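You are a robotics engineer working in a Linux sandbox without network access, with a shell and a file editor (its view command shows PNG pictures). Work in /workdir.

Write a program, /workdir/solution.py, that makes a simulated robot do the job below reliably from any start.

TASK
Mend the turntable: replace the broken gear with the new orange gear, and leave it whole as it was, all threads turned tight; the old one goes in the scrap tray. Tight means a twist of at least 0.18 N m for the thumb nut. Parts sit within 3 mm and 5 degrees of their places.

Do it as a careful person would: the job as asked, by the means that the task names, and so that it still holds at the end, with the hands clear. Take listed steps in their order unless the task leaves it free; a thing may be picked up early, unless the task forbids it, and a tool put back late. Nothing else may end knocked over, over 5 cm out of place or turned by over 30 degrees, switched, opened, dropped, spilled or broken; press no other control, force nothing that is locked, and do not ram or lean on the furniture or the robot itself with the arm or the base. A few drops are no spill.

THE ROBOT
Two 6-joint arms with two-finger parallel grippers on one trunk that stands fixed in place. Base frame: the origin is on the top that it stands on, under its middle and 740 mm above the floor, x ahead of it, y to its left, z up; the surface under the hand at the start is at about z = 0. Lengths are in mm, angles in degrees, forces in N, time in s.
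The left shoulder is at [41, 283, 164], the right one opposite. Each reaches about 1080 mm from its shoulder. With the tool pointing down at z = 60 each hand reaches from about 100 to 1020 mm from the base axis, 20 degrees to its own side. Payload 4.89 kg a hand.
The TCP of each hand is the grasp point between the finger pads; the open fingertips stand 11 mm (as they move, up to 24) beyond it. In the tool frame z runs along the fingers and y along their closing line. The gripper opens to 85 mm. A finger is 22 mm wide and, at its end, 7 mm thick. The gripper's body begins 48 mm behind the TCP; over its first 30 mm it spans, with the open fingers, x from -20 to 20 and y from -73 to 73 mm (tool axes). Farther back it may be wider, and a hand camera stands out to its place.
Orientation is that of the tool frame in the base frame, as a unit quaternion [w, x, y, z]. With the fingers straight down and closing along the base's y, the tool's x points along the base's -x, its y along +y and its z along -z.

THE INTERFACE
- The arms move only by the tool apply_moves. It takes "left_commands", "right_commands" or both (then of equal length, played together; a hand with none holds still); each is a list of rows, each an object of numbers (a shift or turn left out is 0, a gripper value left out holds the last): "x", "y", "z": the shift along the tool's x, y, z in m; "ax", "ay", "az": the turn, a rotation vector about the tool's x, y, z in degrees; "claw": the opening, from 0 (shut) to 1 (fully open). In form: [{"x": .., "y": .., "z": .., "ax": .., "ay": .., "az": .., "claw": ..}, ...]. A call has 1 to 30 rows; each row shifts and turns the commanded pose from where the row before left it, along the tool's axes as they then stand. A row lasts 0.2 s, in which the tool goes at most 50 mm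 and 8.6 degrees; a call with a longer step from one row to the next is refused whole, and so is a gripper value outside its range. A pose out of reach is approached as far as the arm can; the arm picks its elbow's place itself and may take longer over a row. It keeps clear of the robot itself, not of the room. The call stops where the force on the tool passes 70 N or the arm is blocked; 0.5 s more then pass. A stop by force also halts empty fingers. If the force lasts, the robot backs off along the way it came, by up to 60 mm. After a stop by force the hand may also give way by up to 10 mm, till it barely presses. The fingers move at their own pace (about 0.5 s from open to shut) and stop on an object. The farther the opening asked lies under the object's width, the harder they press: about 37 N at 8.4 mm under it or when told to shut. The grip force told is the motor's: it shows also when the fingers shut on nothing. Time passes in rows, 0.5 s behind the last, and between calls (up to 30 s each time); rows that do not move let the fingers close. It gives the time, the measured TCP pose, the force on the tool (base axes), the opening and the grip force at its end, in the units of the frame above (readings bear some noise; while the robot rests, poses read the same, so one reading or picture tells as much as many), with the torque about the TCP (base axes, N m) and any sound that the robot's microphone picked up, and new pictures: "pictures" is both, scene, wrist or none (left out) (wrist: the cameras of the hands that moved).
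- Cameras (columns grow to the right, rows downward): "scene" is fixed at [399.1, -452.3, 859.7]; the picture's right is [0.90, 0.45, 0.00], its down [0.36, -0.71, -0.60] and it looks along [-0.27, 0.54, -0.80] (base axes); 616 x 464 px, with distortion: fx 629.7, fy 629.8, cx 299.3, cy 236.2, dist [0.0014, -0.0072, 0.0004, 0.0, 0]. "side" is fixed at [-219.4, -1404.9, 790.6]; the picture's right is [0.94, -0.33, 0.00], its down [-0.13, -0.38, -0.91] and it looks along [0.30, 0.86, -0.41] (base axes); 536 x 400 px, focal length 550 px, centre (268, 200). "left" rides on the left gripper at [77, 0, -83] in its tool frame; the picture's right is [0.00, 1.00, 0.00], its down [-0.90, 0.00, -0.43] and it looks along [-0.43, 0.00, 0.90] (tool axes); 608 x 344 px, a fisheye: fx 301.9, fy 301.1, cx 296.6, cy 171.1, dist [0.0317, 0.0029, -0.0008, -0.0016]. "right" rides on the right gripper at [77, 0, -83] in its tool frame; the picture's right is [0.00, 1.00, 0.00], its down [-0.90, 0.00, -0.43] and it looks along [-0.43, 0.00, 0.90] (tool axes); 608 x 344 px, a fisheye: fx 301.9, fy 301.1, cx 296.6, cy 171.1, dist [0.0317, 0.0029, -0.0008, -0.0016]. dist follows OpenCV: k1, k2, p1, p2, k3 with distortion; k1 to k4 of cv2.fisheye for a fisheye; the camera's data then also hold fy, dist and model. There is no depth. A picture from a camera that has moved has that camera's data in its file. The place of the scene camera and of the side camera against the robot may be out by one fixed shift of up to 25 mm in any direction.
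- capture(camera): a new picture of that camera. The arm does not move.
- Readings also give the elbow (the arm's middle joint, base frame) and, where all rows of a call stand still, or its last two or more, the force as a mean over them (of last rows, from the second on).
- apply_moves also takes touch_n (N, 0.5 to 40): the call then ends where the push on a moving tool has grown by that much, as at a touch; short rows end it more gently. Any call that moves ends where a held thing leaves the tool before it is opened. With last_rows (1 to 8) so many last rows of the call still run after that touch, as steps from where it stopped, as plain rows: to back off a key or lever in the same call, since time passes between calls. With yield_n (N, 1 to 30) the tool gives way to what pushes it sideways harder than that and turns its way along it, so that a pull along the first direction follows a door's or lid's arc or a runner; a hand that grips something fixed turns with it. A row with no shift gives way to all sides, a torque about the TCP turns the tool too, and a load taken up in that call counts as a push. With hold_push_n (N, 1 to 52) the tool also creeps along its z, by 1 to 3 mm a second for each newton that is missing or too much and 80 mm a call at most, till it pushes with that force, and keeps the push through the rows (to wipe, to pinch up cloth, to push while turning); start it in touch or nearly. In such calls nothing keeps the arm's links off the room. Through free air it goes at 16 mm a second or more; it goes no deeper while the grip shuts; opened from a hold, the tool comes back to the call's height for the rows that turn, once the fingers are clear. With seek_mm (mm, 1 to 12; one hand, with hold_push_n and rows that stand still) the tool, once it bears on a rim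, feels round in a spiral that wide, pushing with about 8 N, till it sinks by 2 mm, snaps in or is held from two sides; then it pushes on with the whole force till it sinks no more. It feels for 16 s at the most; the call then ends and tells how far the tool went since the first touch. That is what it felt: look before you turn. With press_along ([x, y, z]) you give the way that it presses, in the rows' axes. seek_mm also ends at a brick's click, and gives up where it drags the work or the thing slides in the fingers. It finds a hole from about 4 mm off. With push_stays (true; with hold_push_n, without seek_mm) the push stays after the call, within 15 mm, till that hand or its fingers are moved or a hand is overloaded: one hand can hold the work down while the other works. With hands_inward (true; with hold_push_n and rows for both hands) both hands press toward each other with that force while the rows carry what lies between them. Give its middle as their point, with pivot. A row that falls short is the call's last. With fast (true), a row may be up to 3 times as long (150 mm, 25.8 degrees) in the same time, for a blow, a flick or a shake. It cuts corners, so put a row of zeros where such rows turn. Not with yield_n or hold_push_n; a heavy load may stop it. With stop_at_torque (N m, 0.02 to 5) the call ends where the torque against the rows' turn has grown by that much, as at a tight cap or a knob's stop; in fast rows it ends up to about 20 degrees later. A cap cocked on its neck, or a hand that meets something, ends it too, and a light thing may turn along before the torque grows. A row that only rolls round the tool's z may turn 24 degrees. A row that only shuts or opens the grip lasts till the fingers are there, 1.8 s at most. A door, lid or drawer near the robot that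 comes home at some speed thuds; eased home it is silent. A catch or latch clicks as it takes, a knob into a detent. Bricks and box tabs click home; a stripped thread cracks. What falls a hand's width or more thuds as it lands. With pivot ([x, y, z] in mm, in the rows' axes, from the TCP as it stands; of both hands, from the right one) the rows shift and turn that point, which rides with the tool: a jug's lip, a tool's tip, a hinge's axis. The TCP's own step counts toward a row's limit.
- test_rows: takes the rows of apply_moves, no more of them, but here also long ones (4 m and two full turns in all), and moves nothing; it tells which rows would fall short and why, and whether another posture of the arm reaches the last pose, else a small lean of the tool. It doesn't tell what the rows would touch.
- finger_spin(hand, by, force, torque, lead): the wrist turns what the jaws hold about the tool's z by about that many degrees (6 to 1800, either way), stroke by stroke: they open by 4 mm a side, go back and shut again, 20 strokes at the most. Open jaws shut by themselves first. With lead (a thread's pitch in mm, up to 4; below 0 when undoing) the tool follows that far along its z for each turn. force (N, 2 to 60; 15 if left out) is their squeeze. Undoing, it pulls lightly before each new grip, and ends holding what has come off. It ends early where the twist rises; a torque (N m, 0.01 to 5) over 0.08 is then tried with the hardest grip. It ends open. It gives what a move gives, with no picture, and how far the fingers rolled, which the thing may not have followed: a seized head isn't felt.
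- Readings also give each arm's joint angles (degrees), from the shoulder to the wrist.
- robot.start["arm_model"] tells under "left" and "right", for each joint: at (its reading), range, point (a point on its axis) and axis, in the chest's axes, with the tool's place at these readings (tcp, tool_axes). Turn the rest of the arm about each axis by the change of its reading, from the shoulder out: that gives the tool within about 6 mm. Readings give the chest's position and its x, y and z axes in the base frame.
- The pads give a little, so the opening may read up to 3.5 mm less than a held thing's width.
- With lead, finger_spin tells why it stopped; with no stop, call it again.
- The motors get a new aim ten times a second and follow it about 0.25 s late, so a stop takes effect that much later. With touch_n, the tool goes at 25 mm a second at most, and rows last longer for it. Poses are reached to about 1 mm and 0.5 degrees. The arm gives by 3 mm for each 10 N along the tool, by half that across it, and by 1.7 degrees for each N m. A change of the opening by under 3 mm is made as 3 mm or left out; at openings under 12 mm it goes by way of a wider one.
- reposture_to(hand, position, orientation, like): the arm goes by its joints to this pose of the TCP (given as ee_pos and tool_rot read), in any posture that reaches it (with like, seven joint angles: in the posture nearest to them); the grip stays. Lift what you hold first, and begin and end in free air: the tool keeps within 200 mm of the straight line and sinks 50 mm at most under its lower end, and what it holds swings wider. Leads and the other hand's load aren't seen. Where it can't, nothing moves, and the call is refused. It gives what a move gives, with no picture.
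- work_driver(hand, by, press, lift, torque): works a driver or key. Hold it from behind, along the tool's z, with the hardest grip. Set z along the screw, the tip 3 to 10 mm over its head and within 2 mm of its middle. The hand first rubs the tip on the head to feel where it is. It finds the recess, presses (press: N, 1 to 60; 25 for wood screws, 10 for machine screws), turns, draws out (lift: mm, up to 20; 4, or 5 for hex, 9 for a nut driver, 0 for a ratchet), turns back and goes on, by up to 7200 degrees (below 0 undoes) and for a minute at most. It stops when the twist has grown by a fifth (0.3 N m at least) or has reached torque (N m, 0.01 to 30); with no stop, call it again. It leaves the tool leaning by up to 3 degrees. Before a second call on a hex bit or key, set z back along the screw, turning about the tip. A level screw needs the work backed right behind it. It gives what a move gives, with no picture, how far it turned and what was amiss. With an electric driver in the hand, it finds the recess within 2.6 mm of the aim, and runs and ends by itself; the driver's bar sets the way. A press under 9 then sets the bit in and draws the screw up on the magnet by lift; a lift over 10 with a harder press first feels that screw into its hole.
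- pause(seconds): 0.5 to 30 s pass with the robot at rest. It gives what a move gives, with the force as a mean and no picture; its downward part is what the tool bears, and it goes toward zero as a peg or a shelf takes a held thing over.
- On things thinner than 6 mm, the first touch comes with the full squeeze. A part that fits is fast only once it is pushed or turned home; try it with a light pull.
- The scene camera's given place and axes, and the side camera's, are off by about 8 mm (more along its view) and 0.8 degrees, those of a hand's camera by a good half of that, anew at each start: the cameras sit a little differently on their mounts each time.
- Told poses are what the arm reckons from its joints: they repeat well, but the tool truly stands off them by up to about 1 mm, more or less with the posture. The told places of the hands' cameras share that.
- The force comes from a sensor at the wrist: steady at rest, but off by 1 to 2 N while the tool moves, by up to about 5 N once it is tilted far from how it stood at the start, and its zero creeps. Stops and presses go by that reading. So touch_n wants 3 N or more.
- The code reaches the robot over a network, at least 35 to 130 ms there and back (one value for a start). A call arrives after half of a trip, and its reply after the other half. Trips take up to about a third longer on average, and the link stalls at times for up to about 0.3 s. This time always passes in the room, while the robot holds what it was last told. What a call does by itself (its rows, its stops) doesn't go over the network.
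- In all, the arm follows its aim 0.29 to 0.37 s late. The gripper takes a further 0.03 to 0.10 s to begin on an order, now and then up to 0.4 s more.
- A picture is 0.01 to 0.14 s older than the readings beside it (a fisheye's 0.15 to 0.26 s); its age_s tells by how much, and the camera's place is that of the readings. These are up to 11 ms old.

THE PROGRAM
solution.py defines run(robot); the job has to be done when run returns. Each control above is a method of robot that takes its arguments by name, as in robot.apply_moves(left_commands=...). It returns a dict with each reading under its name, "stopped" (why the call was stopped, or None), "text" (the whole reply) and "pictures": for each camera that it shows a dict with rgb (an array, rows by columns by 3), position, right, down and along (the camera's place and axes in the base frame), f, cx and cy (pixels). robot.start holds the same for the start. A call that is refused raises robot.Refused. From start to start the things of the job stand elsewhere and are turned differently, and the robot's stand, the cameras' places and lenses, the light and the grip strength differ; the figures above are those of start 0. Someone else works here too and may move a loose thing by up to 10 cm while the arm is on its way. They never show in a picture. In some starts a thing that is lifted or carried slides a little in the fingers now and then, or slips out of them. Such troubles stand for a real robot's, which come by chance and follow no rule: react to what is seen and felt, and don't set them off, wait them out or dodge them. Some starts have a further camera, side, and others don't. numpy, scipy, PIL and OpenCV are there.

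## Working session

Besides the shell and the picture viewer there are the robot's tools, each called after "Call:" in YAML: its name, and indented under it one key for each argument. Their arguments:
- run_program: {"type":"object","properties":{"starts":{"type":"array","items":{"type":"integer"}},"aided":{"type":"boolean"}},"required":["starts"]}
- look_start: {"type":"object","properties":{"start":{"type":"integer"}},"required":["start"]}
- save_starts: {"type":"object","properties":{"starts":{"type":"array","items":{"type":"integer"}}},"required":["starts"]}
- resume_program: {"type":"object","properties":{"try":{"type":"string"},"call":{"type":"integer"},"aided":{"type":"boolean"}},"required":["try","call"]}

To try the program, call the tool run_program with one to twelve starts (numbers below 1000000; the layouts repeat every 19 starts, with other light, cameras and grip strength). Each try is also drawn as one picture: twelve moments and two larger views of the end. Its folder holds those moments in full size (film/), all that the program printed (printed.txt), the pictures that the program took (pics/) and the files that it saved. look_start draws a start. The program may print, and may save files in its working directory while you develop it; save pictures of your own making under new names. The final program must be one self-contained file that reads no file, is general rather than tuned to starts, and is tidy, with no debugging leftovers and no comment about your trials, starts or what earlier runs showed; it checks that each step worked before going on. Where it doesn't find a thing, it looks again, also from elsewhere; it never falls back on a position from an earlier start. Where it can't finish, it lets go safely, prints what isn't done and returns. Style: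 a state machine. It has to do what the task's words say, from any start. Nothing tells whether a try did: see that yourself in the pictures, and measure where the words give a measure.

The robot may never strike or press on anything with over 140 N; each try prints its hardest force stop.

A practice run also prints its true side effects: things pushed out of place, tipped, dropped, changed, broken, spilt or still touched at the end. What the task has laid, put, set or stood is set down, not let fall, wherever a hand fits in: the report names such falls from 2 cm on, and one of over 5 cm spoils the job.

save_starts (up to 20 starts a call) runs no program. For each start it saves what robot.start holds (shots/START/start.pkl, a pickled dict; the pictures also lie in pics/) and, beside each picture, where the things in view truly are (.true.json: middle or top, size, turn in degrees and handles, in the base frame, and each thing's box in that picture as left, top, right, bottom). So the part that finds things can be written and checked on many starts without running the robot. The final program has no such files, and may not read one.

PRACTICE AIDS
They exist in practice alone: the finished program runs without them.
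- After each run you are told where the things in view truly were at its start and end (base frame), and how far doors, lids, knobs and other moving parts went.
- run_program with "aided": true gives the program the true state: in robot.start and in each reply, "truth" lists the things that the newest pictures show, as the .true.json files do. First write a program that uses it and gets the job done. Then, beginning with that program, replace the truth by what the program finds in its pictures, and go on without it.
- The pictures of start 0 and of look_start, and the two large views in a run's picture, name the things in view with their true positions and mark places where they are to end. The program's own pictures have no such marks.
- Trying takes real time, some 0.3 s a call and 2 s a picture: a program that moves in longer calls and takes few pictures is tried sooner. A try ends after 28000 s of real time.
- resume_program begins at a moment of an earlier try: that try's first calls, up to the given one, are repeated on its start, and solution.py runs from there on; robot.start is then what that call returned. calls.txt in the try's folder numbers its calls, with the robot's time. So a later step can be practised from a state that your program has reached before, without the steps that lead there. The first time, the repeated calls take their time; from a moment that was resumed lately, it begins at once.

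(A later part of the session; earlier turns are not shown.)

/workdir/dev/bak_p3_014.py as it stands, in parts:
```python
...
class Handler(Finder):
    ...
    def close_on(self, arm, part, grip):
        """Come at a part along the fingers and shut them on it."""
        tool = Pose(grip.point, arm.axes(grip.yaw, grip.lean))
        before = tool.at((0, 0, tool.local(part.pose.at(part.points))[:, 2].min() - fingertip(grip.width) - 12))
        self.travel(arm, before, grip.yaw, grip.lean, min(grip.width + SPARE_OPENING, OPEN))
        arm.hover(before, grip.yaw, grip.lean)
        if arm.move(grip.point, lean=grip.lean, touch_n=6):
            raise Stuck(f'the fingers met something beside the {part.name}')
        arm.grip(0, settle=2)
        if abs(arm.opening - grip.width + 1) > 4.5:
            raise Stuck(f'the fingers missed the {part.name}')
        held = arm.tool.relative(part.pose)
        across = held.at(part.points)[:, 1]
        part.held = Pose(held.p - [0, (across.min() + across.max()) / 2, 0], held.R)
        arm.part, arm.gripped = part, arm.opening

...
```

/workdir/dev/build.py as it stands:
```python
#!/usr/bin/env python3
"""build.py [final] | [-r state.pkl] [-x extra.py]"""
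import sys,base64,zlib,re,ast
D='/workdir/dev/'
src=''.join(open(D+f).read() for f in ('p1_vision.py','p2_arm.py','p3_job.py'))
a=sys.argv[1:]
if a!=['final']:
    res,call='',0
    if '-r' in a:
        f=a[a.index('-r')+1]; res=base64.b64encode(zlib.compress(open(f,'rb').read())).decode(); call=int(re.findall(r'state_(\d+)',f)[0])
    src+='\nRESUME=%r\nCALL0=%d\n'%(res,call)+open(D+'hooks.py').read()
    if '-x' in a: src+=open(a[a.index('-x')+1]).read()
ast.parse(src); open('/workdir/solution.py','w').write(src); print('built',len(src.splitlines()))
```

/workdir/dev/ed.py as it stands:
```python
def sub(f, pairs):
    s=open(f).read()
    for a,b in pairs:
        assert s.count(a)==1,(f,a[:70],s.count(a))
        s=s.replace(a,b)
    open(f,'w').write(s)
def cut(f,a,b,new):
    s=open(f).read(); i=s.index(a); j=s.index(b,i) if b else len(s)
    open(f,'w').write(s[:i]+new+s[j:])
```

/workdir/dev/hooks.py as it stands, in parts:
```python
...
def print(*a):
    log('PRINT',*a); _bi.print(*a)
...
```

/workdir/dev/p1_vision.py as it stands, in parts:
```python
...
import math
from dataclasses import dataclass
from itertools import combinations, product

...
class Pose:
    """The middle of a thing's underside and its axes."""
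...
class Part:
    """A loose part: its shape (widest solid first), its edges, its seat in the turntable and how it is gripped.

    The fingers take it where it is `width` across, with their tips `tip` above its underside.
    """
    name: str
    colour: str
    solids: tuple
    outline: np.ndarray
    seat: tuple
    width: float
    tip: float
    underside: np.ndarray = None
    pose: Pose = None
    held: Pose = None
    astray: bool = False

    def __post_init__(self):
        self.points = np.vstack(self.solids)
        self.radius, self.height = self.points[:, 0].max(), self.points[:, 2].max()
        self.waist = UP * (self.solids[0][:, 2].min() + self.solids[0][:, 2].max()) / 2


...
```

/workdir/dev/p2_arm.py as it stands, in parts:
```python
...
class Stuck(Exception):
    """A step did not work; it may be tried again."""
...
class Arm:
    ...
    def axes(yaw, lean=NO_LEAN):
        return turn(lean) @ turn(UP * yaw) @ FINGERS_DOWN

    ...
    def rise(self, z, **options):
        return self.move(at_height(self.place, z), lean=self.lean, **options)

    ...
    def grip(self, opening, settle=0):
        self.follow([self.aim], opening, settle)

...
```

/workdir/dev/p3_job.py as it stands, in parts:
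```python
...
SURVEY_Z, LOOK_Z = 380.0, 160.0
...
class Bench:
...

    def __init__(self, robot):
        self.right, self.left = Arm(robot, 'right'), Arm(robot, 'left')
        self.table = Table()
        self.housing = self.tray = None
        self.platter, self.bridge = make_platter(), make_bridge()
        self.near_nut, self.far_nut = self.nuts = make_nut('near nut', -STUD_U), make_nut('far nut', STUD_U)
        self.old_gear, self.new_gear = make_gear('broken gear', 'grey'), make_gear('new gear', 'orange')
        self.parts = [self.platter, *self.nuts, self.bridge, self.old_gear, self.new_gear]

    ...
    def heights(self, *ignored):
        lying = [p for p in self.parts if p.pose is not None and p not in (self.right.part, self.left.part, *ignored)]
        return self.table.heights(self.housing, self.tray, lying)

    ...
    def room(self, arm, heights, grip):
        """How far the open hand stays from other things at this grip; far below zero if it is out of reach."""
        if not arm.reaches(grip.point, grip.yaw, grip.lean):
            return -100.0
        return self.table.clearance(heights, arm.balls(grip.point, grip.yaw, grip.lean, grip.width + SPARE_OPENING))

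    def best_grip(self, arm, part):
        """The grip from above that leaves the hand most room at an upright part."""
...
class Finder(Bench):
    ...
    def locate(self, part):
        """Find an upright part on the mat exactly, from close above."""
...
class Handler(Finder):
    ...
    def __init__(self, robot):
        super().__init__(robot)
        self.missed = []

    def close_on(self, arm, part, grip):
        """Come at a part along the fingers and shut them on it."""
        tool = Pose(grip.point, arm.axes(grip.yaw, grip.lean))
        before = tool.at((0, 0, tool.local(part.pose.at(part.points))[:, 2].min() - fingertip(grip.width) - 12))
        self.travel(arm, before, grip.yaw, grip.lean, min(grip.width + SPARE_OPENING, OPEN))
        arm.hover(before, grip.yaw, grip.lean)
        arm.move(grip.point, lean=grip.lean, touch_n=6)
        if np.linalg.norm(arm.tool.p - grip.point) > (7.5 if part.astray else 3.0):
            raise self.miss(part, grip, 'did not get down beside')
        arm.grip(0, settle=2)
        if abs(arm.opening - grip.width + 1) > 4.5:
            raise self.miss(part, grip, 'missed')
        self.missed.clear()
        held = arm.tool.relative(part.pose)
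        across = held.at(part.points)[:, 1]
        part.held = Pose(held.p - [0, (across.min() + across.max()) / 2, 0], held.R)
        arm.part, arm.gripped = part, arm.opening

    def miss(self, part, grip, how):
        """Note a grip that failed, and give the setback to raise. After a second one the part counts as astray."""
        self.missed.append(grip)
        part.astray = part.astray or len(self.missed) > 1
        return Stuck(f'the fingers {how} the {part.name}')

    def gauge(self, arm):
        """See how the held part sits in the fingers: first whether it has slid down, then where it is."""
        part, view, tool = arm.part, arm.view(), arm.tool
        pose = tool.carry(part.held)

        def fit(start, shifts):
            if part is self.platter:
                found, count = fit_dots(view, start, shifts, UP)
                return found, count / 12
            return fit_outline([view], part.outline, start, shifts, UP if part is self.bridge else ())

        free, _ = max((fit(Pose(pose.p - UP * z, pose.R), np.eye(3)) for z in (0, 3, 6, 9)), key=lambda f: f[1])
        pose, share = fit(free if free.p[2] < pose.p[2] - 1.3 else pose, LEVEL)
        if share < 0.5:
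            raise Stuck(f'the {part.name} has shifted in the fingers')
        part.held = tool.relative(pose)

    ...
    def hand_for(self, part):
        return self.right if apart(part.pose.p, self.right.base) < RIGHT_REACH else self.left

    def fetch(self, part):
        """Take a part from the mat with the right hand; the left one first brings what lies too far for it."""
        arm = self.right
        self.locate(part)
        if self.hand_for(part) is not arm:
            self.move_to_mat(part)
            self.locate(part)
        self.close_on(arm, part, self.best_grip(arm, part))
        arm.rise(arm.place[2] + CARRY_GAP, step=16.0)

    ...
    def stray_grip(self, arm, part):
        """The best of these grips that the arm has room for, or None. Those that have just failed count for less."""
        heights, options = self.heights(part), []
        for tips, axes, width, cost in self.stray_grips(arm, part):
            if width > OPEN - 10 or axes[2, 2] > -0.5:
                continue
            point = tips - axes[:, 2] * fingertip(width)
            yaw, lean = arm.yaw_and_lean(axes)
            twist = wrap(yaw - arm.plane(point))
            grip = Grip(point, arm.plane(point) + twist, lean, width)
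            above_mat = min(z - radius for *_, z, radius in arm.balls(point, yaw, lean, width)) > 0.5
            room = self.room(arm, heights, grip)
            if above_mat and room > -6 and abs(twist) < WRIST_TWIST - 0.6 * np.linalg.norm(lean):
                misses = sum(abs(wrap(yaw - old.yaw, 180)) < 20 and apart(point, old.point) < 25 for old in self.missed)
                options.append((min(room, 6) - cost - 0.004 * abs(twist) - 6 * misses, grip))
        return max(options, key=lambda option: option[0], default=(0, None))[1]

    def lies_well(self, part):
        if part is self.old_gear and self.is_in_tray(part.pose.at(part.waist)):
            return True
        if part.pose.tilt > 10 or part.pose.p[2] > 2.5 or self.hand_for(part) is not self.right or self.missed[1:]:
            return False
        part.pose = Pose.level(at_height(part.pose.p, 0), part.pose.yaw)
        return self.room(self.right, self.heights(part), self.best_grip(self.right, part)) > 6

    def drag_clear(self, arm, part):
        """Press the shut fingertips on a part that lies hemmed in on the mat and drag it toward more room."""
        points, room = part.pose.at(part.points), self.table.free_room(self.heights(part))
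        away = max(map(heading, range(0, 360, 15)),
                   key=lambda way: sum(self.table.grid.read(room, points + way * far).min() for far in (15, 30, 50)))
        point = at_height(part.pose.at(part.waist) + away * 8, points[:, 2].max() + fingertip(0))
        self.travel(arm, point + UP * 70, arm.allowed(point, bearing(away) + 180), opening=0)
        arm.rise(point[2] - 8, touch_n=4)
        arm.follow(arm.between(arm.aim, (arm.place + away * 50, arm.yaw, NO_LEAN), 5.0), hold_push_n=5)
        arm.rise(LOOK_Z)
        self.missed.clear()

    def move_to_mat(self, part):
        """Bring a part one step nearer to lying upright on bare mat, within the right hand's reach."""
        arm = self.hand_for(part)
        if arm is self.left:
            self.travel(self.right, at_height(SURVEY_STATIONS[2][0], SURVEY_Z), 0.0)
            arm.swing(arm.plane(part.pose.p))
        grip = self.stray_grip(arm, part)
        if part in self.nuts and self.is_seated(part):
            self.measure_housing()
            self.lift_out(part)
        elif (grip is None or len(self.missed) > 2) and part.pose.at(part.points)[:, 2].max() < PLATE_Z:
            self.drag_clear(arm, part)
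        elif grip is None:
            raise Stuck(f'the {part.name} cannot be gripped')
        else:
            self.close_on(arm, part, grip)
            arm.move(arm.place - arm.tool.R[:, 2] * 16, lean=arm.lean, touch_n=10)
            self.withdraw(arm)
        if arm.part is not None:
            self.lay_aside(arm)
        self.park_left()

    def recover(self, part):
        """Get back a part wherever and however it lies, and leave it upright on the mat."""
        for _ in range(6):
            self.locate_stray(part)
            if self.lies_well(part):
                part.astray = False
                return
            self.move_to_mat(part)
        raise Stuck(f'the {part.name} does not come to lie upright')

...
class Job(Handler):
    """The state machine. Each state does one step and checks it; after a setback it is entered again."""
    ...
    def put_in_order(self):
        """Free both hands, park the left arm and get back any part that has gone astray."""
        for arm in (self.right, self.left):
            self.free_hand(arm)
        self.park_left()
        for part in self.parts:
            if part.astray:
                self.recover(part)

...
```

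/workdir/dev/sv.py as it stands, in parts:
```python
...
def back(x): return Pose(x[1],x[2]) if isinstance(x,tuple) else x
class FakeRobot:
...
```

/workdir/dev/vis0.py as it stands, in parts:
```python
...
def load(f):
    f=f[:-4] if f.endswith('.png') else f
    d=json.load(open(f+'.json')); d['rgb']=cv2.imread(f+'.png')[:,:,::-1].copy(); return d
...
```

Call:
run_program:
  starts: [38,39,40,41,42,43,44,45,46,47,48,49]
  aided: false

```text
start 38: the program ran to its end; ended at 676 s after 323 calls; force stops 0; side effects: none; picture: runs/015_start38/film.png
truly, at the start (base frame, mm): teal gear middle [220.0, 40.0, 85.0], turned -90.0 degrees; orange gear middle [257.0, 164.0, 13.0], turned -169.0 degrees; blue bridge middle [220.0, 0.0, 82.0], turned -90.0 degrees; dotted platter middle [220.0, 40.0, 120.0], turned -90.0 degrees; thumb nut middle [220.0, 90.0, 94.0], turned -90.0 degrees; thumb nut middle [220.0, -90.0, 94.0], turned -90.0 degrees; broken gear middle [220.0, -7.0, 63.0], turned -90.0 degrees; scrap tray top [150.0, -212.0, 4.0], turned -98.0 degrees; leaflet middle [525.0, -102.0, 133.0], turned -77.0 degrees; stepper motor middle [600.0, -580.0, 31.0], turned -75.0 degrees
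truly, at the end (base frame, mm): teal gear middle [220.0, 40.0, 85.0], turned -90.0 degrees; orange gear middle [220.0, -7.0, 63.0], turned 168.0 degrees; blue bridge middle [167.0, 321.0, 5.0], turned -121.0 degrees; dotted platter middle [336.0, -208.0, 13.0], turned -90.0 degrees; thumb nut middle [336.0, 140.0, 8.0], turned -157.0 degrees; thumb nut middle [348.0, -41.0, 8.0], turned -157.0 degrees; broken gear middle [151.0, -209.0, 17.0], turned -90.0 degrees; scrap tray top [151.0, -210.0, 4.0], turned -98.0 degrees; turntable housing middle [220.0, 0.0, 49.0], turned -90.0 degrees
fit the bridge: the fingers missed the bridge
fit the bridge: the right hand did not get to [167. 321.  44.]
fit the bridge: the right hand did not get to [167. 321.  44.]
fit the bridge: the right hand did not get to [167. 321.  44.]
fit the bridge: the right hand did not get to [167. 321.  44.]
fit the bridge: the right hand did not get to [166. 321.  44.]
fit the bridge: the right hand did not get to [167. 321.  44.]
fit the bridge: the right hand did not get to [167. 321.  44.]
not done: fit the bridge, fit the far nut, fit the near nut, fit the platter

start 39: the program ran to its end; ended at 863 s after 426 calls; force stops 0; side effects: none; picture: runs/015_start39/film.png
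truly, at the start (base frame, mm): teal gear middle [270.0, 90.0, 85.0], turned -90.0 degrees; orange gear middle [167.0, 192.0, 13.0], turned 16.0 degrees; blue bridge middle [270.0, 50.0, 82.0], turned -90.0 degrees; dotted platter middle [270.0, 90.0, 120.0], turned -90.0 degrees; thumb nut middle [270.0, 140.0, 94.0], turned -90.0 degrees; thumb nut middle [270.0, -40.0, 94.0], turned -90.0 degrees; broken gear middle [270.0, 43.0, 63.0], turned -90.0 degrees; scrap tray top [281.0, -199.0, 4.0], turned -108.0 degrees; leaflet middle [565.0, 104.0, 133.0], turned -80.0 degrees; scrap tray middle [281.0, -199.0, 11.0], turned -108.0 degrees; turntable housing middle [270.0, 50.0, 49.0], turned -90.0 degrees; filament spool middle [620.0, 610.0, 32.0], turned -90.0 degrees
truly, at the end (base frame, mm): teal gear middle [270.0, 89.0, 85.0], turned -90.0 degrees; orange gear middle [270.0, 42.0, 63.0], turned 14.0 degrees; blue bridge middle [270.0, 49.0, 81.0], turned -90.0 degrees; dotted platter middle [270.0, 89.0, 120.0], turned -90.0 degrees; thumb nut middle [269.0, 139.0, 94.0], turned -20.0 degrees; thumb nut middle [271.0, -41.0, 94.0], turned -35.0 degrees; broken gear middle [281.0, -200.0, 17.0], turned -90.0 degrees; scrap tray top [281.0, -199.0, 4.0], turned -109.0 degrees; turntable housing middle [270.0, 49.0, 49.0], turned -90.0 degrees; leaflet middle [565.0, 104.0, 133.0], turned -80.0 degrees; scrap tray middle [281.0, -199.0, 11.0], turned -109.0 degrees
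fit the platter: the platter slipped from the fingers

start 40: the program ran to its end; ended at 950 s after 462 calls; force stops 0; side effects: none; picture: runs/015_start40/film.png
truly, at the start (base frame, mm): teal gear middle [220.0, 240.0, 85.0], turned -90.0 degrees; orange gear middle [410.0, 268.0, 13.0], turned 159.0 degrees; blue bridge middle [220.0, 200.0, 82.0], turned -90.0 degrees; dotted platter middle [220.0, 240.0, 120.0], turned -90.0 degrees; thumb nut middle [220.0, 110.0, 94.0], turned -90.0 degrees; broken gear middle [220.0, 193.0, 63.0], turned -90.0 degrees; scrap tray top [306.0, -93.0, 4.0], turned -92.0 degrees; leaflet middle [563.0, 110.0, 133.0], turned -91.0 degrees; scrap tray middle [306.0, -93.0, 11.0], turned -92.0 degrees; turntable housing middle [220.0, 200.0, 49.0], turned -90.0 degrees
truly, at the end (base frame, mm): teal gear middle [220.0, 240.0, 85.0], turned -90.0 degrees; orange gear middle [219.0, 193.0, 63.0], turned 166.0 degrees; blue bridge middle [220.0, 199.0, 81.0], turned -90.0 degrees; dotted platter middle [219.0, 240.0, 120.0], turned -90.0 degrees; thumb nut middle [219.0, 109.0, 94.0], turned -52.0 degrees; broken gear middle [305.0, -96.0, 17.0], turned -82.0 degrees; scrap tray top [306.0, -93.0, 4.0], turned -92.0 degrees; turntable housing middle [220.0, 199.0, 49.0], turned -90.0 degrees; leaflet middle [563.0, 110.0, 133.0], turned -91.0 degrees
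take off the bridge: the bridge slipped from the fingers
fit the bridge: the bridge slipped from the fingers

start 41: the program ran to its end; ended at 868 s after 407 calls; force stops 0; side effects: none; picture: runs/015_start41/film.png
truly, at the start (base frame, mm): teal gear middle [220.0, 190.0, 85.0], turned -90.0 degrees; orange gear middle [259.0, 347.0, 13.0], turned -142.0 degrees; blue bridge middle [220.0, 150.0, 82.0], turned -90.0 degrees; dotted platter middle [220.0, 190.0, 120.0], turned -90.0 degrees; thumb nut middle [220.0, 240.0, 94.0], turned -90.0 degrees; thumb nut middle [220.0, 60.0, 94.0], turned -90.0 degrees; broken gear middle [220.0, 143.0, 63.0], turned -90.0 degrees; scrap tray top [277.0, -88.0, 4.0], turned -110.0 degrees; filament spool middle [570.0, 710.0, 32.0], turned -90.0 degrees; leaflet middle [483.0, 257.0, 133.0], turned -91.0 degrees; turntable housing middle [220.0, 150.0, 49.0], turned -90.0 degrees; scrap tray middle [277.0, -88.0, 11.0], turned -110.0 degrees
truly, at the end (base frame, mm): teal gear middle [221.0, 188.0, 85.0], turned -84.0 degrees; orange gear middle [221.0, 141.0, 63.0], turned -144.0 degrees; blue bridge middle [221.0, 148.0, 81.0], turned -89.0 degrees; dotted platter middle [221.0, 188.0, 120.0], turned -90.0 degrees; thumb nut middle [221.0, 238.0, 94.0], turned -60.0 degrees; thumb nut middle [221.0, 58.0, 94.0], turned -10.0 degrees; broken gear middle [276.0, -90.0, 17.0], turned -90.0 degrees; scrap tray top [277.0, -88.0, 4.0], turned -110.0 degrees; turntable housing middle [221.0, 148.0, 49.0], turned -90.0 degrees; leaflet middle [483.0, 257.0, 133.0], turned -91.0 degrees; scrap tray middle [277.0, -88.0, 11.0], turned -110.0 degrees

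start 42: the program ran to its end; ended at 865 s after 419 calls; force stops 0; side effects: none; picture: runs/015_start42/film.png
truly, at the start (base frame, mm): teal gear middle [270.0, 190.0, 85.0], turned -90.0 degrees; orange gear middle [130.0, 304.0, 13.0], turned -179.0 degrees; blue bridge middle [270.0, 150.0, 82.0], turned -90.0 degrees; dotted platter middle [270.0, 190.0, 120.0], turned -90.0 degrees; thumb nut middle [270.0, 240.0, 94.0], turned -90.0 degrees; thumb nut middle [270.0, 60.0, 94.0], turned -90.0 degrees; broken gear middle [270.0, 143.0, 63.0], turned -90.0 degrees; scrap tray top [354.0, -194.0, 4.0], turned -74.0 degrees; leaflet middle [523.0, 206.0, 133.0], turned -91.0 degrees; scrap tray middle [354.0, -194.0, 11.0], turned -74.0 degrees; turntable housing middle [270.0, 150.0, 49.0], turned -90.0 degrees
truly, at the end (base frame, mm): teal gear middle [270.0, 190.0, 85.0], turned -90.0 degrees; orange gear middle [270.0, 142.0, 63.0], turned -168.0 degrees; blue bridge middle [270.0, 149.0, 81.0], turned -90.0 degrees; dotted platter middle [270.0, 190.0, 120.0], turned -90.0 degrees; thumb nut middle [270.0, 239.0, 94.0], turned -63.0 degrees; thumb nut middle [270.0, 59.0, 94.0], turned 19.0 degrees; broken gear middle [357.0, -195.0, 17.0], turned -90.0 degrees; scrap tray top [354.0, -194.0, 4.0], turned -74.0 degrees; turntable housing middle [270.0, 149.0, 49.0], turned -90.0 degrees; leaflet middle [523.0, 206.0, 133.0], turned -91.0 degrees
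fit the new gear: the fingers missed the new gear

start 43: the program ran to its end; ended at 910 s after 426 calls; force stops 0; side effects: none; picture: runs/015_start43/film.png
truly, at the start (base frame, mm): teal gear middle [220.0, 40.0, 85.0], turned -90.0 degrees; orange gear middle [293.0, 187.0, 13.0], turned -90.0 degrees; blue bridge middle [220.0, 0.0, 82.0], turned -90.0 degrees; dotted platter middle [220.0, 40.0, 120.0], turned -90.0 degrees; thumb nut middle [220.0, 90.0, 94.0], turned -90.0 degrees; thumb nut middle [220.0, -90.0, 94.0], turned -90.0 degrees; broken gear middle [220.0, -7.0, 63.0], turned -90.0 degrees; scrap tray top [166.0, -210.0, 4.0], turned -103.0 degrees; leaflet middle [496.0, -22.0, 133.0], turned -76.0 degrees; stepper motor middle [600.0, -580.0, 31.0], turned -75.0 degrees
truly, at the end (base frame, mm): teal gear middle [220.0, 40.0, 85.0], turned -89.0 degrees; orange gear middle [220.0, -7.0, 63.0], turned -89.0 degrees; blue bridge middle [220.0, -1.0, 81.0], turned -90.0 degrees; dotted platter middle [220.0, 40.0, 120.0], turned -90.0 degrees; thumb nut middle [220.0, 89.0, 94.0], turned 7.0 degrees; thumb nut middle [220.0, -91.0, 94.0], turned 5.0 degrees; broken gear middle [167.0, -208.0, 17.0], turned -91.0 degrees; scrap tray top [166.0, -209.0, 4.0], turned -103.0 degrees; turntable housing middle [220.0, -1.0, 49.0], turned -90.0 degrees; leaflet middle [496.0, -22.0, 133.0], turned -76.0 degrees; scrap tray middle [166.0, -209.0, 11.0], turned -103.0 degrees
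fit the bridge: the bridge slipped from the fingers

start 44: the program ran to its end; ended at 876 s after 396 calls; force stops 0; side effects: none; picture: runs/015_start44/film.png
truly, at the start (base frame, mm): teal gear middle [320.0, 90.0, 85.0], turned -90.0 degrees; orange gear middle [441.0, 109.0, 13.0], turned 62.0 degrees; blue bridge middle [320.0, 50.0, 82.0], turned -90.0 degrees; dotted platter middle [320.0, 90.0, 120.0], turned -90.0 degrees; thumb nut middle [320.0, 140.0, 94.0], turned -90.0 degrees; thumb nut middle [320.0, -40.0, 94.0], turned -90.0 degrees; broken gear middle [320.0, 43.0, 63.0], turned -90.0 degrees; scrap tray top [378.0, -149.0, 4.0], turned -166.0 degrees; leaflet middle [648.0, 30.0, 133.0], turned -106.0 degrees; filament spool middle [670.0, 610.0, 32.0], turned -90.0 degrees; scrap tray middle [378.0, -149.0, 11.0], turned -166.0 degrees
truly, at the end (base frame, mm): teal gear middle [320.0, 89.0, 85.0], turned -90.0 degrees; orange gear middle [321.0, 43.0, 63.0], turned 118.0 degrees; blue bridge middle [320.0, 49.0, 81.0], turned -90.0 degrees; dotted platter middle [320.0, 89.0, 120.0], turned -90.0 degrees; thumb nut middle [321.0, 139.0, 94.0], turned -24.0 degrees; thumb nut middle [320.0, -41.0, 94.0], turned -72.0 degrees; broken gear middle [378.0, -149.0, 17.0], turned -90.0 degrees; scrap tray top [378.0, -149.0, 4.0], turned -166.0 degrees; turntable housing middle [320.0, 49.0, 49.0], turned -90.0 degrees; scrap tray middle [378.0, -149.0, 11.0], turned -166.0 degrees; leaflet middle [648.0, 30.0, 133.0], turned -106.0 degrees

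start 45: the program ran to its end; ended at 898 s after 454 calls; force stops 0; side effects: none; picture: runs/015_start45/film.png
truly, at the start (base frame, mm): teal gear middle [270.0, 190.0, 85.0], turned -90.0 degrees; orange gear middle [315.0, 364.0, 13.0], turned -131.0 degrees; blue bridge middle [270.0, 150.0, 82.0], turned -90.0 degrees; dotted platter middle [270.0, 190.0, 120.0], turned -90.0 degrees; thumb nut middle [270.0, 240.0, 94.0], turned -90.0 degrees; thumb nut middle [270.0, 60.0, 94.0], turned -90.0 degrees; broken gear middle [270.0, 143.0, 63.0], turned -90.0 degrees; scrap tray top [417.0, -167.0, 4.0], turned -113.0 degrees; turntable housing middle [270.0, 150.0, 49.0], turned -90.0 degrees; scrap tray middle [417.0, -167.0, 11.0], turned -113.0 degrees; leaflet middle [593.0, 205.0, 133.0], turned -108.0 degrees
truly, at the end (base frame, mm): teal gear middle [269.0, 190.0, 85.0], turned -91.0 degrees; orange gear middle [269.0, 143.0, 63.0], turned 145.0 degrees; blue bridge middle [269.0, 150.0, 81.0], turned -90.0 degrees; dotted platter middle [268.0, 190.0, 120.0], turned -90.0 degrees; thumb nut middle [269.0, 240.0, 94.0], turned -20.0 degrees; thumb nut middle [268.0, 60.0, 94.0], turned -73.0 degrees; broken gear middle [418.0, -167.0, 17.0], turned -91.0 degrees; scrap tray top [418.0, -167.0, 4.0], turned -113.0 degrees; turntable housing middle [269.0, 150.0, 49.0], turned -90.0 degrees; leaflet middle [593.0, 205.0, 133.0], turned -108.0 degrees
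fit the new gear: the fingers missed the new gear

start 46: the program ran to its end; ended at 903 s after 429 calls; force stops 0; side effects: none; picture: runs/015_start46/film.png
truly, at the start (base frame, mm): teal gear middle [320.0, 90.0, 85.0], turned -90.0 degrees; orange gear middle [539.0, 299.0, 13.0], turned -60.0 degrees; blue bridge middle [320.0, 50.0, 82.0], turned -90.0 degrees; dotted platter middle [320.0, 90.0, 120.0], turned -90.0 degrees; thumb nut middle [320.0, 140.0, 94.0], turned -90.0 degrees; thumb nut middle [320.0, -40.0, 94.0], turned -90.0 degrees; broken gear middle [320.0, 43.0, 63.0], turned -90.0 degrees; scrap tray top [366.0, -142.0, 4.0], turned -62.0 degrees; leaflet middle [674.0, -56.0, 133.0], turned -92.0 degrees; scrap tray middle [366.0, -142.0, 11.0], turned -62.0 degrees; filament spool middle [670.0, 610.0, 32.0], turned -90.0 degrees; turntable housing middle [320.0, 50.0, 49.0], turned -90.0 degrees
truly, at the end (base frame, mm): teal gear middle [320.0, 89.0, 85.0], turned -90.0 degrees; orange gear middle [320.0, 42.0, 63.0], turned -143.0 degrees; blue bridge middle [320.0, 49.0, 81.0], turned -90.0 degrees; dotted platter middle [320.0, 89.0, 120.0], turned -88.0 degrees; thumb nut middle [320.0, 139.0, 94.0], turned -19.0 degrees; thumb nut middle [320.0, -41.0, 94.0], turned -6.0 degrees; broken gear middle [365.0, -145.0, 17.0], turned -96.0 degrees; scrap tray top [366.0, -142.0, 4.0], turned -62.0 degrees; turntable housing middle [320.0, 49.0, 49.0], turned -90.0 degrees; scrap tray middle [366.0, -142.0, 11.0], turned -62.0 degrees; leaflet middle [674.0, -56.0, 133.0], turned -92.0 degrees

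start 47: the program ran to its end; ended at 828 s after 405 calls; force stops 0; side effects: none; picture: runs/015_start47/film.png
truly, at the start (base frame, mm): teal gear middle [220.0, 90.0, 85.0], turned -90.0 degrees; orange gear middle [272.0, 286.0, 13.0], turned 53.0 degrees; blue bridge middle [220.0, 50.0, 82.0], turned -90.0 degrees; dotted platter middle [220.0, 90.0, 120.0], turned -90.0 degrees; thumb nut middle [220.0, 140.0, 94.0], turned -90.0 degrees; thumb nut middle [220.0, -40.0, 94.0], turned -90.0 degrees; broken gear middle [220.0, 43.0, 63.0], turned -90.0 degrees; scrap tray top [341.0, -241.0, 4.0], turned -117.0 degrees; filament spool middle [570.0, 610.0, 32.0], turned -90.0 degrees; leaflet middle [502.0, 70.0, 133.0], turned -87.0 degrees; scrap tray middle [341.0, -241.0, 11.0], turned -117.0 degrees
truly, at the end (base frame, mm): teal gear middle [219.0, 90.0, 85.0], turned -90.0 degrees; orange gear middle [219.0, 43.0, 63.0], turned 91.0 degrees; blue bridge middle [219.0, 49.0, 81.0], turned -90.0 degrees; dotted platter middle [219.0, 90.0, 120.0], turned -91.0 degrees; thumb nut middle [219.0, 139.0, 94.0], turned 10.0 degrees; thumb nut middle [219.0, -41.0, 94.0], turned 29.0 degrees; broken gear middle [343.0, -241.0, 17.0], turned -90.0 degrees; scrap tray top [341.0, -241.0, 4.0], turned -117.0 degrees; turntable housing middle [219.0, 49.0, 49.0], turned -90.0 degrees; leaflet middle [502.0, 70.0, 133.0], turned -87.0 degrees

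start 48: the program ran to its end; ended at 860 s after 393 calls; force stops 0; side effects: none; picture: runs/015_start48/film.png
truly, at the start (base frame, mm): teal gear middle [320.0, 240.0, 85.0], turned -90.0 degrees; orange gear middle [265.0, 393.0, 13.0], turned -126.0 degrees; blue bridge middle [320.0, 200.0, 82.0], turned -90.0 degrees; dotted platter middle [320.0, 240.0, 120.0], turned -90.0 degrees; thumb nut middle [320.0, 290.0, 94.0], turned -90.0 degrees; thumb nut middle [320.0, 110.0, 94.0], turned -90.0 degrees; broken gear middle [320.0, 193.0, 63.0], turned -90.0 degrees; scrap tray top [478.0, -87.0, 4.0], turned -69.0 degrees; turntable housing middle [320.0, 200.0, 49.0], turned -90.0 degrees; leaflet middle [583.0, 228.0, 133.0], turned -71.0 degrees; scrap tray middle [478.0, -87.0, 11.0], turned -69.0 degrees; filament spool middle [670.0, 760.0, 32.0], turned -90.0 degrees
truly, at the end (base frame, mm): teal gear middle [320.0, 239.0, 85.0], turned -90.0 degrees; orange gear middle [319.0, 192.0, 63.0], turned -119.0 degrees; blue bridge middle [319.0, 199.0, 81.0], turned -90.0 degrees; dotted platter middle [320.0, 239.0, 120.0], turned -89.0 degrees; thumb nut middle [320.0, 289.0, 94.0], turned 30.0 degrees; thumb nut middle [319.0, 109.0, 94.0], turned 14.0 degrees; broken gear middle [480.0, -87.0, 17.0], turned -90.0 degrees; scrap tray top [478.0, -87.0, 4.0], turned -69.0 degrees; turntable housing middle [319.0, 199.0, 49.0], turned -90.0 degrees; leaflet middle [583.0, 228.0, 133.0], turned -71.0 degrees

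start 49: the program ran to its end; ended at 933 s after 434 calls; force stops 0; side effects: none; picture: runs/015_start49/film.png
truly, at the start (base frame, mm): teal gear middle [320.0, 140.0, 85.0], turned -90.0 degrees; orange gear middle [262.0, 266.0, 13.0], turned 3.0 degrees; blue bridge middle [320.0, 100.0, 82.0], turned -90.0 degrees; dotted platter middle [320.0, 140.0, 120.0], turned -90.0 degrees; thumb nut middle [320.0, 190.0, 94.0], turned -90.0 degrees; thumb nut middle [320.0, 10.0, 94.0], turned -90.0 degrees; broken gear middle [320.0, 93.0, 63.0], turned -90.0 degrees; scrap tray top [278.0, -107.0, 4.0], turned -65.0 degrees; leaflet middle [637.0, -21.0, 133.0], turned -98.0 degrees; turntable housing middle [320.0, 100.0, 49.0], turned -90.0 degrees; scrap tray middle [278.0, -107.0, 11.0], turned -65.0 degrees; filament spool middle [670.0, 660.0, 32.0], turned -90.0 degrees
truly, at the end (base frame, mm): teal gear middle [319.0, 140.0, 85.0], turned -93.0 degrees; orange gear middle [318.0, 93.0, 63.0], turned 14.0 degrees; blue bridge middle [319.0, 99.0, 81.0], turned -89.0 degrees; dotted platter middle [318.0, 140.0, 120.0], turned -91.0 degrees; thumb nut middle [318.0, 190.0, 94.0], turned 38.0 degrees; thumb nut middle [319.0, 10.0, 94.0], turned -12.0 degrees; broken gear middle [276.0, -108.0, 17.0], turned -90.0 degrees; scrap tray top [278.0, -107.0, 4.0], turned -65.0 degrees; turntable housing middle [319.0, 100.0, 49.0], turned -89.0 degrees; scrap tray middle [278.0, -107.0, 11.0], turned -65.0 degrees; leaflet middle [637.0, -21.0, 133.0], turned -98.0 degrees
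fit the near nut: the fingers missed the near nut
```

```bash
cd /workdir/runs; grep -n "parking" 015_start38/log.txt;  awk '/STATE fit the bridge/{f=1} f' 015_start38/log.txt | grep -v "fit_outline" | head -44 | cut -c1-170
```

```text
27:  parking_place right platter => P(336.0,-208.0,0.0 y90.0 t0.0)
51:  parking_place right near nut => P(348.0,-40.0,0.0 y90.1 t0.0)
102:  parking_place right far nut => P(336.0,140.0,0.0 y90.1 t0.0)
153:  parking_place right bridge => P(204.0,260.0,0.0 y60.3 t0.0)
STATE fit the bridge call 217 t 449.4 housing P(220.4,0.3,0.0 y90.1 t0.0) cpu 14
  #218 451.2 r n4 180.0 0.5 172.3 y-179.9 f 0.6 0.4 0.4 mz 0.01 w 84.8 g0   
  #220 457.5 r n26 260.4 0.1 172.4 y0.0 f 0.1 0.2 0.3 mz 0.01 w 84.8 g0   
  #222 461.0 r n12 239.0 240.2 159.9 y-29.7 f 0.6 0.7 0.0 mz 0.02 w 84.8 g0   
  spot_part V223 bridge (203.82,260.26) 200 => [P(204.0,260.1,0.0 y59.8 t0.0)]
  #224 464.5 r n12 204.6 260.7 70.2 y59.7 f 0.9 0.8 0.6 mz 0.03 w 54.1 g0   
  #225 465.5 r n1 203.3 260.1 44.5 y59.7 f 1.0 0.2 0.5 mz 0.03 w 54.1 g0   
  #226 467.0 r n4 203.7 259.8 43.8 y59.7 f 0.2 0.3 0.6 mz 0.03 w 54.1 g0   
  #227 468.6 r n4 203.8 259.8 44.3 y59.7 f 0.6 0.3 0.2 mz 0.02 w 54.1 g0   
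  #228 470.1 r n1 203.7 259.9 24.3 y59.7 f 0.8 0.3 0.6 mz 0.03 w 54.1 g0 {'touch_n': 6}  
  #229 471.9 r n3 203.6 259.9 24.1 y59.7 f 0.5 0.3 0.4 mz 0.04 w 0.0 g30   
PRINT fit the bridge: the fingers missed the bridge
  #230 473.0 r n1 203.6 259.9 24.1 y59.7 f 0.7 0.3 0.5 mz 0.04 w 40.0 g0   
  #231 474.6 r n1 203.5 261.0 44.3 y59.7 f 0.7 0.8 0.0 mz 0.01 w 40.0 g0 {'touch_n': 10}  
  #232 475.9 r n3 204.2 260.6 160.0 y59.7 f 0.5 0.6 0.0 mz 0.01 w 40.0 g0   
STATE fit the bridge call 232 t 475.9 housing P(220.3,0.3,0.0 y90.1 t0.0) cpu 15
  #233 479.5 r n13 260.1 0.2 171.6 y0.2 f 0.7 0.4 -0.1 mz 0.02 w 85.3 g0   
  #235 485.7 r n26 180.5 0.1 171.9 y-180.0 f 0.7 0.6 0.2 mz 0.01 w 85.3 g0   
  #237 492.8 r n30 238.7 239.9 160.7 y-30.3 f 0.4 -0.1 0.1 mz 0.04 w 85.3 g0   
  spot_part V238 bridge (203.93,260.22) 200 => []
  #239 494.2 r n2 238.5 239.5 228.7 y-30.3 f 0.6 0.9 -0.5 mz 0.01 w 85.3 g0   
  #240 496.3 r n7 230.3 230.0 379.6 y-0.0 f 0.5 -0.1 0.1 mz 0.02 w 85.3 g0   
  spot_part V241 bridge (230.30,230.00) 520 => [P(166.9,321.5,0.0 y59.0 t0.0)]
  #242 498.4 r n4 200.5 300.7 227.9 y-31.2 f 0.5 0.5 0.4 mz 0.02 w 85.3 g0   
  #243 499.9 r n4 202.3 301.2 190.3 y-31.1 f 0.4 0.5 0.0 mz 0.02 w 85.3 g0   
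  spot_part V244 bridge (166.90,321.49) 200 => [P(166.9,321.1,0.0 y59.1 t0.0)]
  #245 503.4 r n12 166.9 321.6 246.6 y58.9 f 1.0 0.0 -0.3 mz 0.03 w 54.3 g0   
  #246 505.0 r n5 167.1 321.1 91.0 y59.3 f 0.3 0.2 0.2 mz 0.05 w 54.3 g0   
PRINT fit the bridge: the right hand did not get to [167. 321.  44.]
  #247 506.1 r n1 167.2 321.0 90.8 y59.3 f 0.3 0.2 0.3 mz 0.06 w 68.4 g0   
  #248 507.7 r n1 167.2 320.6 110.7 y59.3 f 0.7 -0.3 -0.3 mz 0.01 w 68.4 g0 {'touch_n': 10}  
  #249 508.8 r n2 166.8 320.6 160.1 y59.3 f 0.3 0.5 -0.2 mz 0.01 w 68.4 g0   
STATE fit the bridge call 249 t 508.8 housing P(220.4,0.1,0.0 y90.1 t0.0) cpu 17
  #250 510.2 r n2 166.8 320.9 245.6 y59.3 f 0.2 0.4 -0.5 mz 0.02 w 68.4 g0   
  #251 513.9 r n15 259.5 0.2 171.7 y0.0 f 0.6 0.2 -0.1 mz 0.01 w 85.3 g0   
  #253 520.2 r n26 180.9 0.4 172.0 y-179.9 f 0.7 -0.1 0.2 mz 0.02 w 85.3 g0   
  #255 527.3 r n30 200.7 299.8 299.3 y-31.0 f 0.3 0.1 -0.2 mz 0.01 w 85.3 g0   
  spot_part V256 bridge (166.76,321.11) 200 => [P(166.8,321.0,0.0 y59.0 t0.0)]
  #257 530.9 r n12 167.0 320.8 246.0 y58.4 f 0.6 0.6 -0.5 mz 0.02 w 54.3 g0   
  #258 532.4 r n5 167.2 321.2 89.5 y58.9 f 0.6 0.3 0.0 mz 0.05 w 54.3 g0   
PRINT fit the bridge: the right hand did not get to [167. 321.  44.]
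  #259 533.6 r n1 167.2 321.2 89.4 y58.9 f 0.6 0.3 0.1 mz 0.04 w 68.4 g0   
  #260 535.1 r n1 167.2 321.0 109.5 y58.9 f 0.6 0.2 -0.2 mz 0.02 w 68.4 g0 {'touch_n': 10}  
  #261 536.3 r n2 167.1 320.9 160.0 y58.9 f 0.3 0.6 -0.2 mz 0.01 w 68.4 g0   
```

```bash
cd /workdir/runs; for s in 39 40 43; do echo == $s; grep -B5 -A30 "slipped from" 015_start$s/log.txt | grep "STOP the held\|PRINT\|STRAY\|lies_well\|stray_grip\|touch_n.: 3.5\|STATE" | cut -c1-200; grep -B3 "slipped from" 015_start$s/log.txt | grep "#" | cut -c1-130; done
```

```text
== 39
  #387 797.0 r n2 276.8 271.9 64.0 y-269.4 f 0.0 -0.7 -0.4 mz -0.01 w 0.0 g27   STOP the held thing left the tool; the commanded pose is now the measured one
PRINT fit the platter: the platter slipped from the fingers
STRAY platter calls 390 398 est (277.32,270.51,12.75) tilt 0 true [] cpu 24
  lies_well platter => True
STATE fit the platter call 398 t 817.5 housing P(270.1,48.6,0.0 y90.5 t0.0) cpu 24
  #385 794.0 r n1 276.6 272.2 31.7 y-269.4 f -0.2 -0.1 -0.2 mz 0.02 w 64.3 g0 {'touch_n': 6}  
  #386 795.7 r n3 276.6 272.2 32.0 y-269.4 f -0.3 -0.3 0.2 mz -0.03 w 46.0 g38   
  #387 797.0 r n2 276.8 271.9 64.0 y-269.4 f 0.0 -0.7 -0.4 mz -0.01 w 0.0 g27   STOP the held thing left the tool; the commanded p
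== 40
  #165 336.4 r n11 144.2 -75.2 68.2 y-270.0 f -0.3 0.1 0.1 mz 0.01 w 0.0 g29   STOP the held thing left the tool; the commanded pose is now the measured one
PRINT take off the bridge: the bridge slipped from the fingers
STRAY bridge calls 168 176 est (152.62,-48.46,5.05) tilt 0 true [] cpu 12
  lies_well bridge => True
STATE take off the bridge call 176 t 356.3 housing P(219.7,199.8,0.0 y90.1 t0.0) cpu 12
STATE scrap the broken gear call 176 t 356.3 housing P(219.7,199.8,0.0 y90.1 t0.0) cpu 12
  #237 476.4 r n13 181.4 56.1 134.2 y-269.5 f -0.2 0.1 -0.3 mz 0.02 w 0.0 g30   STOP the held thing left the tool; the commanded pose is now the measured one
PRINT fit the bridge: the bridge slipped from the fingers
STRAY bridge calls 240 256 est (118.14,19.78,4.83) tilt 1 true [] cpu 21
  lies_well bridge => False
  stray_grip right bridge => G[(118.41,64.81,25.28) 89.59 (0.00,0.00,0.00) 36.00]
  #266 530.1 r n1 156.2 -67.4 25.9 y-269.8 f -0.2 0.4 0.6 mz 0.01 w 35.9 g36 {'touch_n': 3.5}  STOP the force on the tool 
  #163 332.5 r n10 219.6 200.0 149.7 y-270.0 f -0.4 -0.6 -1.2 mz -0.01 w 35.9 g37 {'touch_n': 10}  
  #164 333.6 r n1 219.7 199.9 158.7 y-270.0 f -0.2 -0.2 -1.0 mz -0.01 w 35.9 g37   
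  #165 336.4 r n11 144.2 -75.2 68.2 y-270.0 f -0.3 0.1 0.1 mz 0.01 w 0.0 g29   STOP the held thing left the tool; the commanded po
  #235 473.8 r n2 152.6 -48.7 56.8 y-269.0 f -0.6 0.0 -1.0 mz 0.01 w 35.9 g37   
  #236 474.9 r n1 153.1 -48.3 80.9 y-269.0 f -0.1 -0.2 -1.0 mz 0.0 w 35.9 g36   
  #237 476.4 r n13 181.4 56.1 134.2 y-269.5 f -0.2 0.1 -0.3 mz 0.02 w 0.0 g30   STOP the held thing left the tool; the commanded p
== 43
  #233 490.2 r n14 225.4 216.3 92.6 y46.0 f 0.5 -0.1 -0.1 mz 0.01 w 0.0 g33   STOP the held thing left the tool; the commanded pose is now the measured one
PRINT fit the bridge: the bridge slipped from the fingers
STRAY bridge calls 236 244 est (227.85,281.20,4.90) tilt 1 true [] cpu 17
  lies_well bridge => True
STATE fit the bridge call 244 t 511.4 housing P(220.1,-0.4,0.0 y90.1 t0.0) cpu 18
  #231 487.4 r n3 228.0 295.4 24.2 y30.1 f 0.5 0.0 0.2 mz 0.03 w 36.1 g44   
  #232 488.6 r n2 228.1 295.3 55.7 y30.1 f 0.3 -0.1 -1.1 mz 0.01 w 36.1 g44   
  #233 490.2 r n14 225.4 216.3 92.6 y46.0 f 0.5 -0.1 -0.1 mz 0.01 w 0.0 g33   STOP the held thing left the tool; the commanded pos
```

```bash
cd /workdir/dev; cat > s8.py <<'EOF'
from sv import *
import sys
def job_state(f):
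    d=pickle.load(open(f,'rb')); j=Job(FakeRobot())
    for k,v in d['job'].items(): setattr(j,k,back(v))
    for p,s in zip(j.parts,d['parts']):
        for k,v in s.items(): setattr(p,k,back(v))
    j.table.mat,j.table.paper=d['table']
    return j,d['state']
if __name__=='__main__':
  for run in sorted(sum((glob.glob('/workdir/runs/'+a+'_*') for a in sys.argv[1:]),[])):
    out=[];seen=set()
    for f in sorted(glob.glob(run+'/state_*.pkl')):
        j,s=job_state(f)
        p={'fit the new gear':j.new_gear,'fit the bridge':j.bridge,'fit the far nut':j.far_nut,'fit the near nut':j.near_nut,'fit the platter':j.platter}.get(s)
        if p is None or p.pose is None or s in seen: continue
        seen.add(s)
        g=j.best_grip(j.right,p); out.append('%s(%d,%d) %.0f'%(p.name[:3],*p.pose.p[:2],j.room(j.right,j.heights(p),g)))
    print(run.split('/')[-1],*out)
EOF
python3 s8.py 015 010 2>&1 | tail -26
```

```text
010_start1 new(166,191) 21 bri(407,-123) 36 pla(312,271) 32
010_start11 new(261,264) 32 bri(456,-64) 25 pla(179,67) 25
010_start12 new(214,57) 27 bri(479,-4) 41 pla(359,223) 32
010_start15 new(395,158) 34 bri(456,-3) 24 pla(276,224) 34
010_start16 new(270,206) 22 bri(432,-328) 33 pla(168,260) 58
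010_start17 new(392,336) 85 bri(132,128) 24
010_start18 new(212,274) 41 bri(120,164) 44 pla(289,-123) 60
010_start2 new(408,267) 26 bri(144,-75) 21 pla(372,104) 37
010_start4 new(130,301) 11 bri(480,-183) 28 pla(216,-76) 74
010_start5 new(292,187) 29 bri(228,296) 62 pla(324,-219) 53
010_start6 new(439,111) 22 bri(191,-124) 56 pla(276,272) 33
010_start9 new(272,284) 22 bri(240,-159) 35 pla(168,272) 37
015_start38 new(255,164) 29 bri(203,260) 65
015_start39 new(166,190) 22 bri(407,-124) 35 far(396,116) 23 nea(395,44) 22 pla(276,271) 20
015_start40 new(408,267) 28 bri(152,-48) 14 far(348,224) 22 nea(216,32) 28 pla(372,116) 36
015_start41 new(258,345) 23 bri(83,200) 24 far(324,7) 21 nea(180,-28) 22 pla(444,-87) 56
015_start42 new(130,301) 11 bri(480,-183) 27 far(144,80) 23 nea(144,151) 22 pla(216,-75) 75
015_start43 new(292,187) 30 bri(228,296) 63 far(168,175) 36 nea(348,-87) 23 pla(324,-219) 53
015_start44 new(438,109) 21 bri(180,224) 32 far(192,-15) 21 nea(191,55) 21 pla(312,272) 21
015_start45 new(313,364) 35 bri(131,151) 24 far(396,199) 23 nea(395,128) 22 pla(264,-75) 74
015_start46 new(538,300) 71 bri(492,44) 39 far(191,-16) 22 nea(191,56) 21 pla(276,283) 41
015_start47 new(271,284) 21 bri(252,-147) 30 far(347,-28) 21 nea(347,43) 22 pla(168,247) 23
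015_start48 new(264,390) 32 bri(168,-39) 23 far(191,128) 23 nea(191,199) 23 pla(300,-28) 65
015_start49 new(261,263) 31 bri(456,-63) 25 far(191,31) 20 nea(192,104) 22 pla(479,164) 33
```

```bash
cd /workdir/dev; python3 - <<'EOF'
from ed import *
sub('p1_vision.py',[
('from dataclasses import dataclass\n','from dataclasses import dataclass, field\n'),
('''    astray: bool = False
''','''    astray: bool = False
    missed: list = field(default_factory=list)
'''),
('''    The fingers take it where it is `width` across, with their tips `tip` above its underside.
''','''    The fingers take it where it is `width` across, with their tips `tip` above its underside.
    `missed` lists the grips that were tried on it since it was last held.
'''),
])
cut('p3_job.py','    def miss(self, part, grip, how):','    def gauge(self, arm):','')
sub('p3_job.py',[
('''    def __init__(self, robot):
        super().__init__(robot)
        self.missed = []

''',''),
('''        tool = Pose(grip.point, arm.axes(grip.yaw, grip.lean))
        before =''','''        part.missed.append(grip)
        tool = Pose(grip.point, arm.axes(grip.yaw, grip.lean))
        before ='''),
("raise self.miss(part, grip, 'did not get down beside')","raise Stuck(f'the fingers did not get down beside the {part.name}')"),
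("raise self.miss(part, grip, 'missed')\n        self.missed.clear()","raise Stuck(f'the fingers missed the {part.name}')\n        part.missed.clear()"),
("for old in self.missed)","for old in part.missed)"),
("or self.missed[1:]:","or part.missed[1:]:"),
("        arm.rise(LOOK_Z)\n        self.missed.clear()","        arm.rise(LOOK_Z)\n        part.missed.clear()"),
("len(self.missed) > 2","len(part.missed) > 2"),
("""            if part.astray:
                self.recover(part)""","""            if part.astray or len(part.missed) > 1:
                self.recover(part)"""),
("""leave it upright on the mat.\"\"\"
""","""leave it upright on the mat.\"\"\"
        part.astray = True
"""),
('''        """Take a part from the mat with the right hand; the left one first brings what lies too far for it."""
        arm = self.right
        self.locate(part)
        if self.hand_for(part) is not arm:
            self.move_to_mat(part)
            self.locate(part)
''','''        """Take a part from the mat with the right hand. One that lies too far off or hemmed in is moved first."""
        arm = self.right
        self.locate(part)
        for _ in range(2):
            if not self.lies_well(part):
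                self.move_to_mat(part)
                self.locate(part)
'''),
])
EOF
grep -n "missed" p3_job.py; python3 build.py && python3 lint.py; sed -n 1,40p ed.py; cat s7.py | head -30
```

```text
310:        part.missed.append(grip)
320:            raise Stuck(f'the fingers missed the {part.name}')
321:        part.missed.clear()
484:                misses = sum(abs(wrap(yaw - old.yaw, 180)) < 20 and apart(point, old.point) < 25 for old in part.missed)
491:        if part.pose.tilt > 10 or part.pose.p[2] > 2.5 or self.hand_for(part) is not self.right or part.missed[1:]:
506:        part.missed.clear()
518:        elif (grip is None or len(part.missed) > 2) and part.pose.at(part.points)[:, 2].max() < PLATE_Z:
679:            if part.astray or len(part.missed) > 1:
built 1936
undefined {'EXTRA'}
self attrs set()
unused ['Refused', 'job', 'arms']
long [953] lines 1829
def sub(f, pairs):
    s=open(f).read()
    for a,b in pairs:
        assert s.count(a)==1,(f,a[:70],s.count(a))
        s=s.replace(a,b)
    open(f,'w').write(s)
def cut(f,a,b,new):
    s=open(f).read(); i=s.index(a); j=s.index(b,i) if b else len(s)
    open(f,'w').write(s[:i]+new+s[j:])
from sv import *
for d in pickle.load(open('set_012.pkl','rb')):
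    j,part=job_for(d['info']); vs=load_views(d); t=d['truth']
    if t['tilt']==0 and t['centre'][2]<14: continue
    pose=j.stray_pose(vs,part,d['near'])
    part.pose=pose if part is j.bridge else Pose(pose.p,leaning(pose.R[:,2],0)); well=j.lies_well(part); g=None if well else j.stray_grip(j.hand_for(part),part)
    print(d['run'][-2:],d['n0'],part.name,np.array(t['centre']).astype(int),t['tilt'],well,g and (g.point.round(),round(g.yaw),g.lean.round(),round(j.room(j.right,j.heights(part),g))))
```

```bash
cd /workdir/dev; python3 build.py -r ../runs/015_start38/state_232.pkl
```

```text
built 1936
```

Call:
resume_program:
  try: "015_start38"
  call: 232

```text
start 38: the program ran to its end; ended at 944 s after 210 calls; force stops 0; side effects: none; picture: runs/016_start38/film.png
truly, at the start (base frame, mm): teal gear middle [220.0, 40.0, 85.0], turned -90.0 degrees; orange gear middle [257.0, 164.0, 13.0], turned -169.0 degrees; blue bridge middle [220.0, 0.0, 82.0], turned -90.0 degrees; dotted platter middle [220.0, 40.0, 120.0], turned -90.0 degrees; thumb nut middle [220.0, 90.0, 94.0], turned -90.0 degrees; thumb nut middle [220.0, -90.0, 94.0], turned -90.0 degrees; broken gear middle [220.0, -7.0, 63.0], turned -90.0 degrees; scrap tray top [150.0, -212.0, 4.0], turned -98.0 degrees; leaflet middle [525.0, -102.0, 133.0], turned -77.0 degrees; stepper motor middle [600.0, -580.0, 31.0], turned -75.0 degrees
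truly, at the end (base frame, mm): teal gear middle [220.0, 40.0, 85.0], turned -90.0 degrees; orange gear middle [220.0, -7.0, 63.0], turned 168.0 degrees; blue bridge middle [220.0, -1.0, 81.0], turned -90.0 degrees; dotted platter middle [220.0, 40.0, 120.0], turned -90.0 degrees; thumb nut middle [220.0, 90.0, 94.0], turned -52.0 degrees; thumb nut middle [219.0, -90.0, 94.0], turned -35.0 degrees; broken gear middle [151.0, -209.0, 17.0], turned -90.0 degrees; scrap tray top [151.0, -210.0, 4.0], turned -98.0 degrees; turntable housing middle [220.0, 0.0, 49.0], turned -90.0 degrees; scrap tray middle [151.0, -210.0, 11.0], turned -98.0 degrees; leaflet middle [525.0, -102.0, 133.0], turned -77.0 degrees
```

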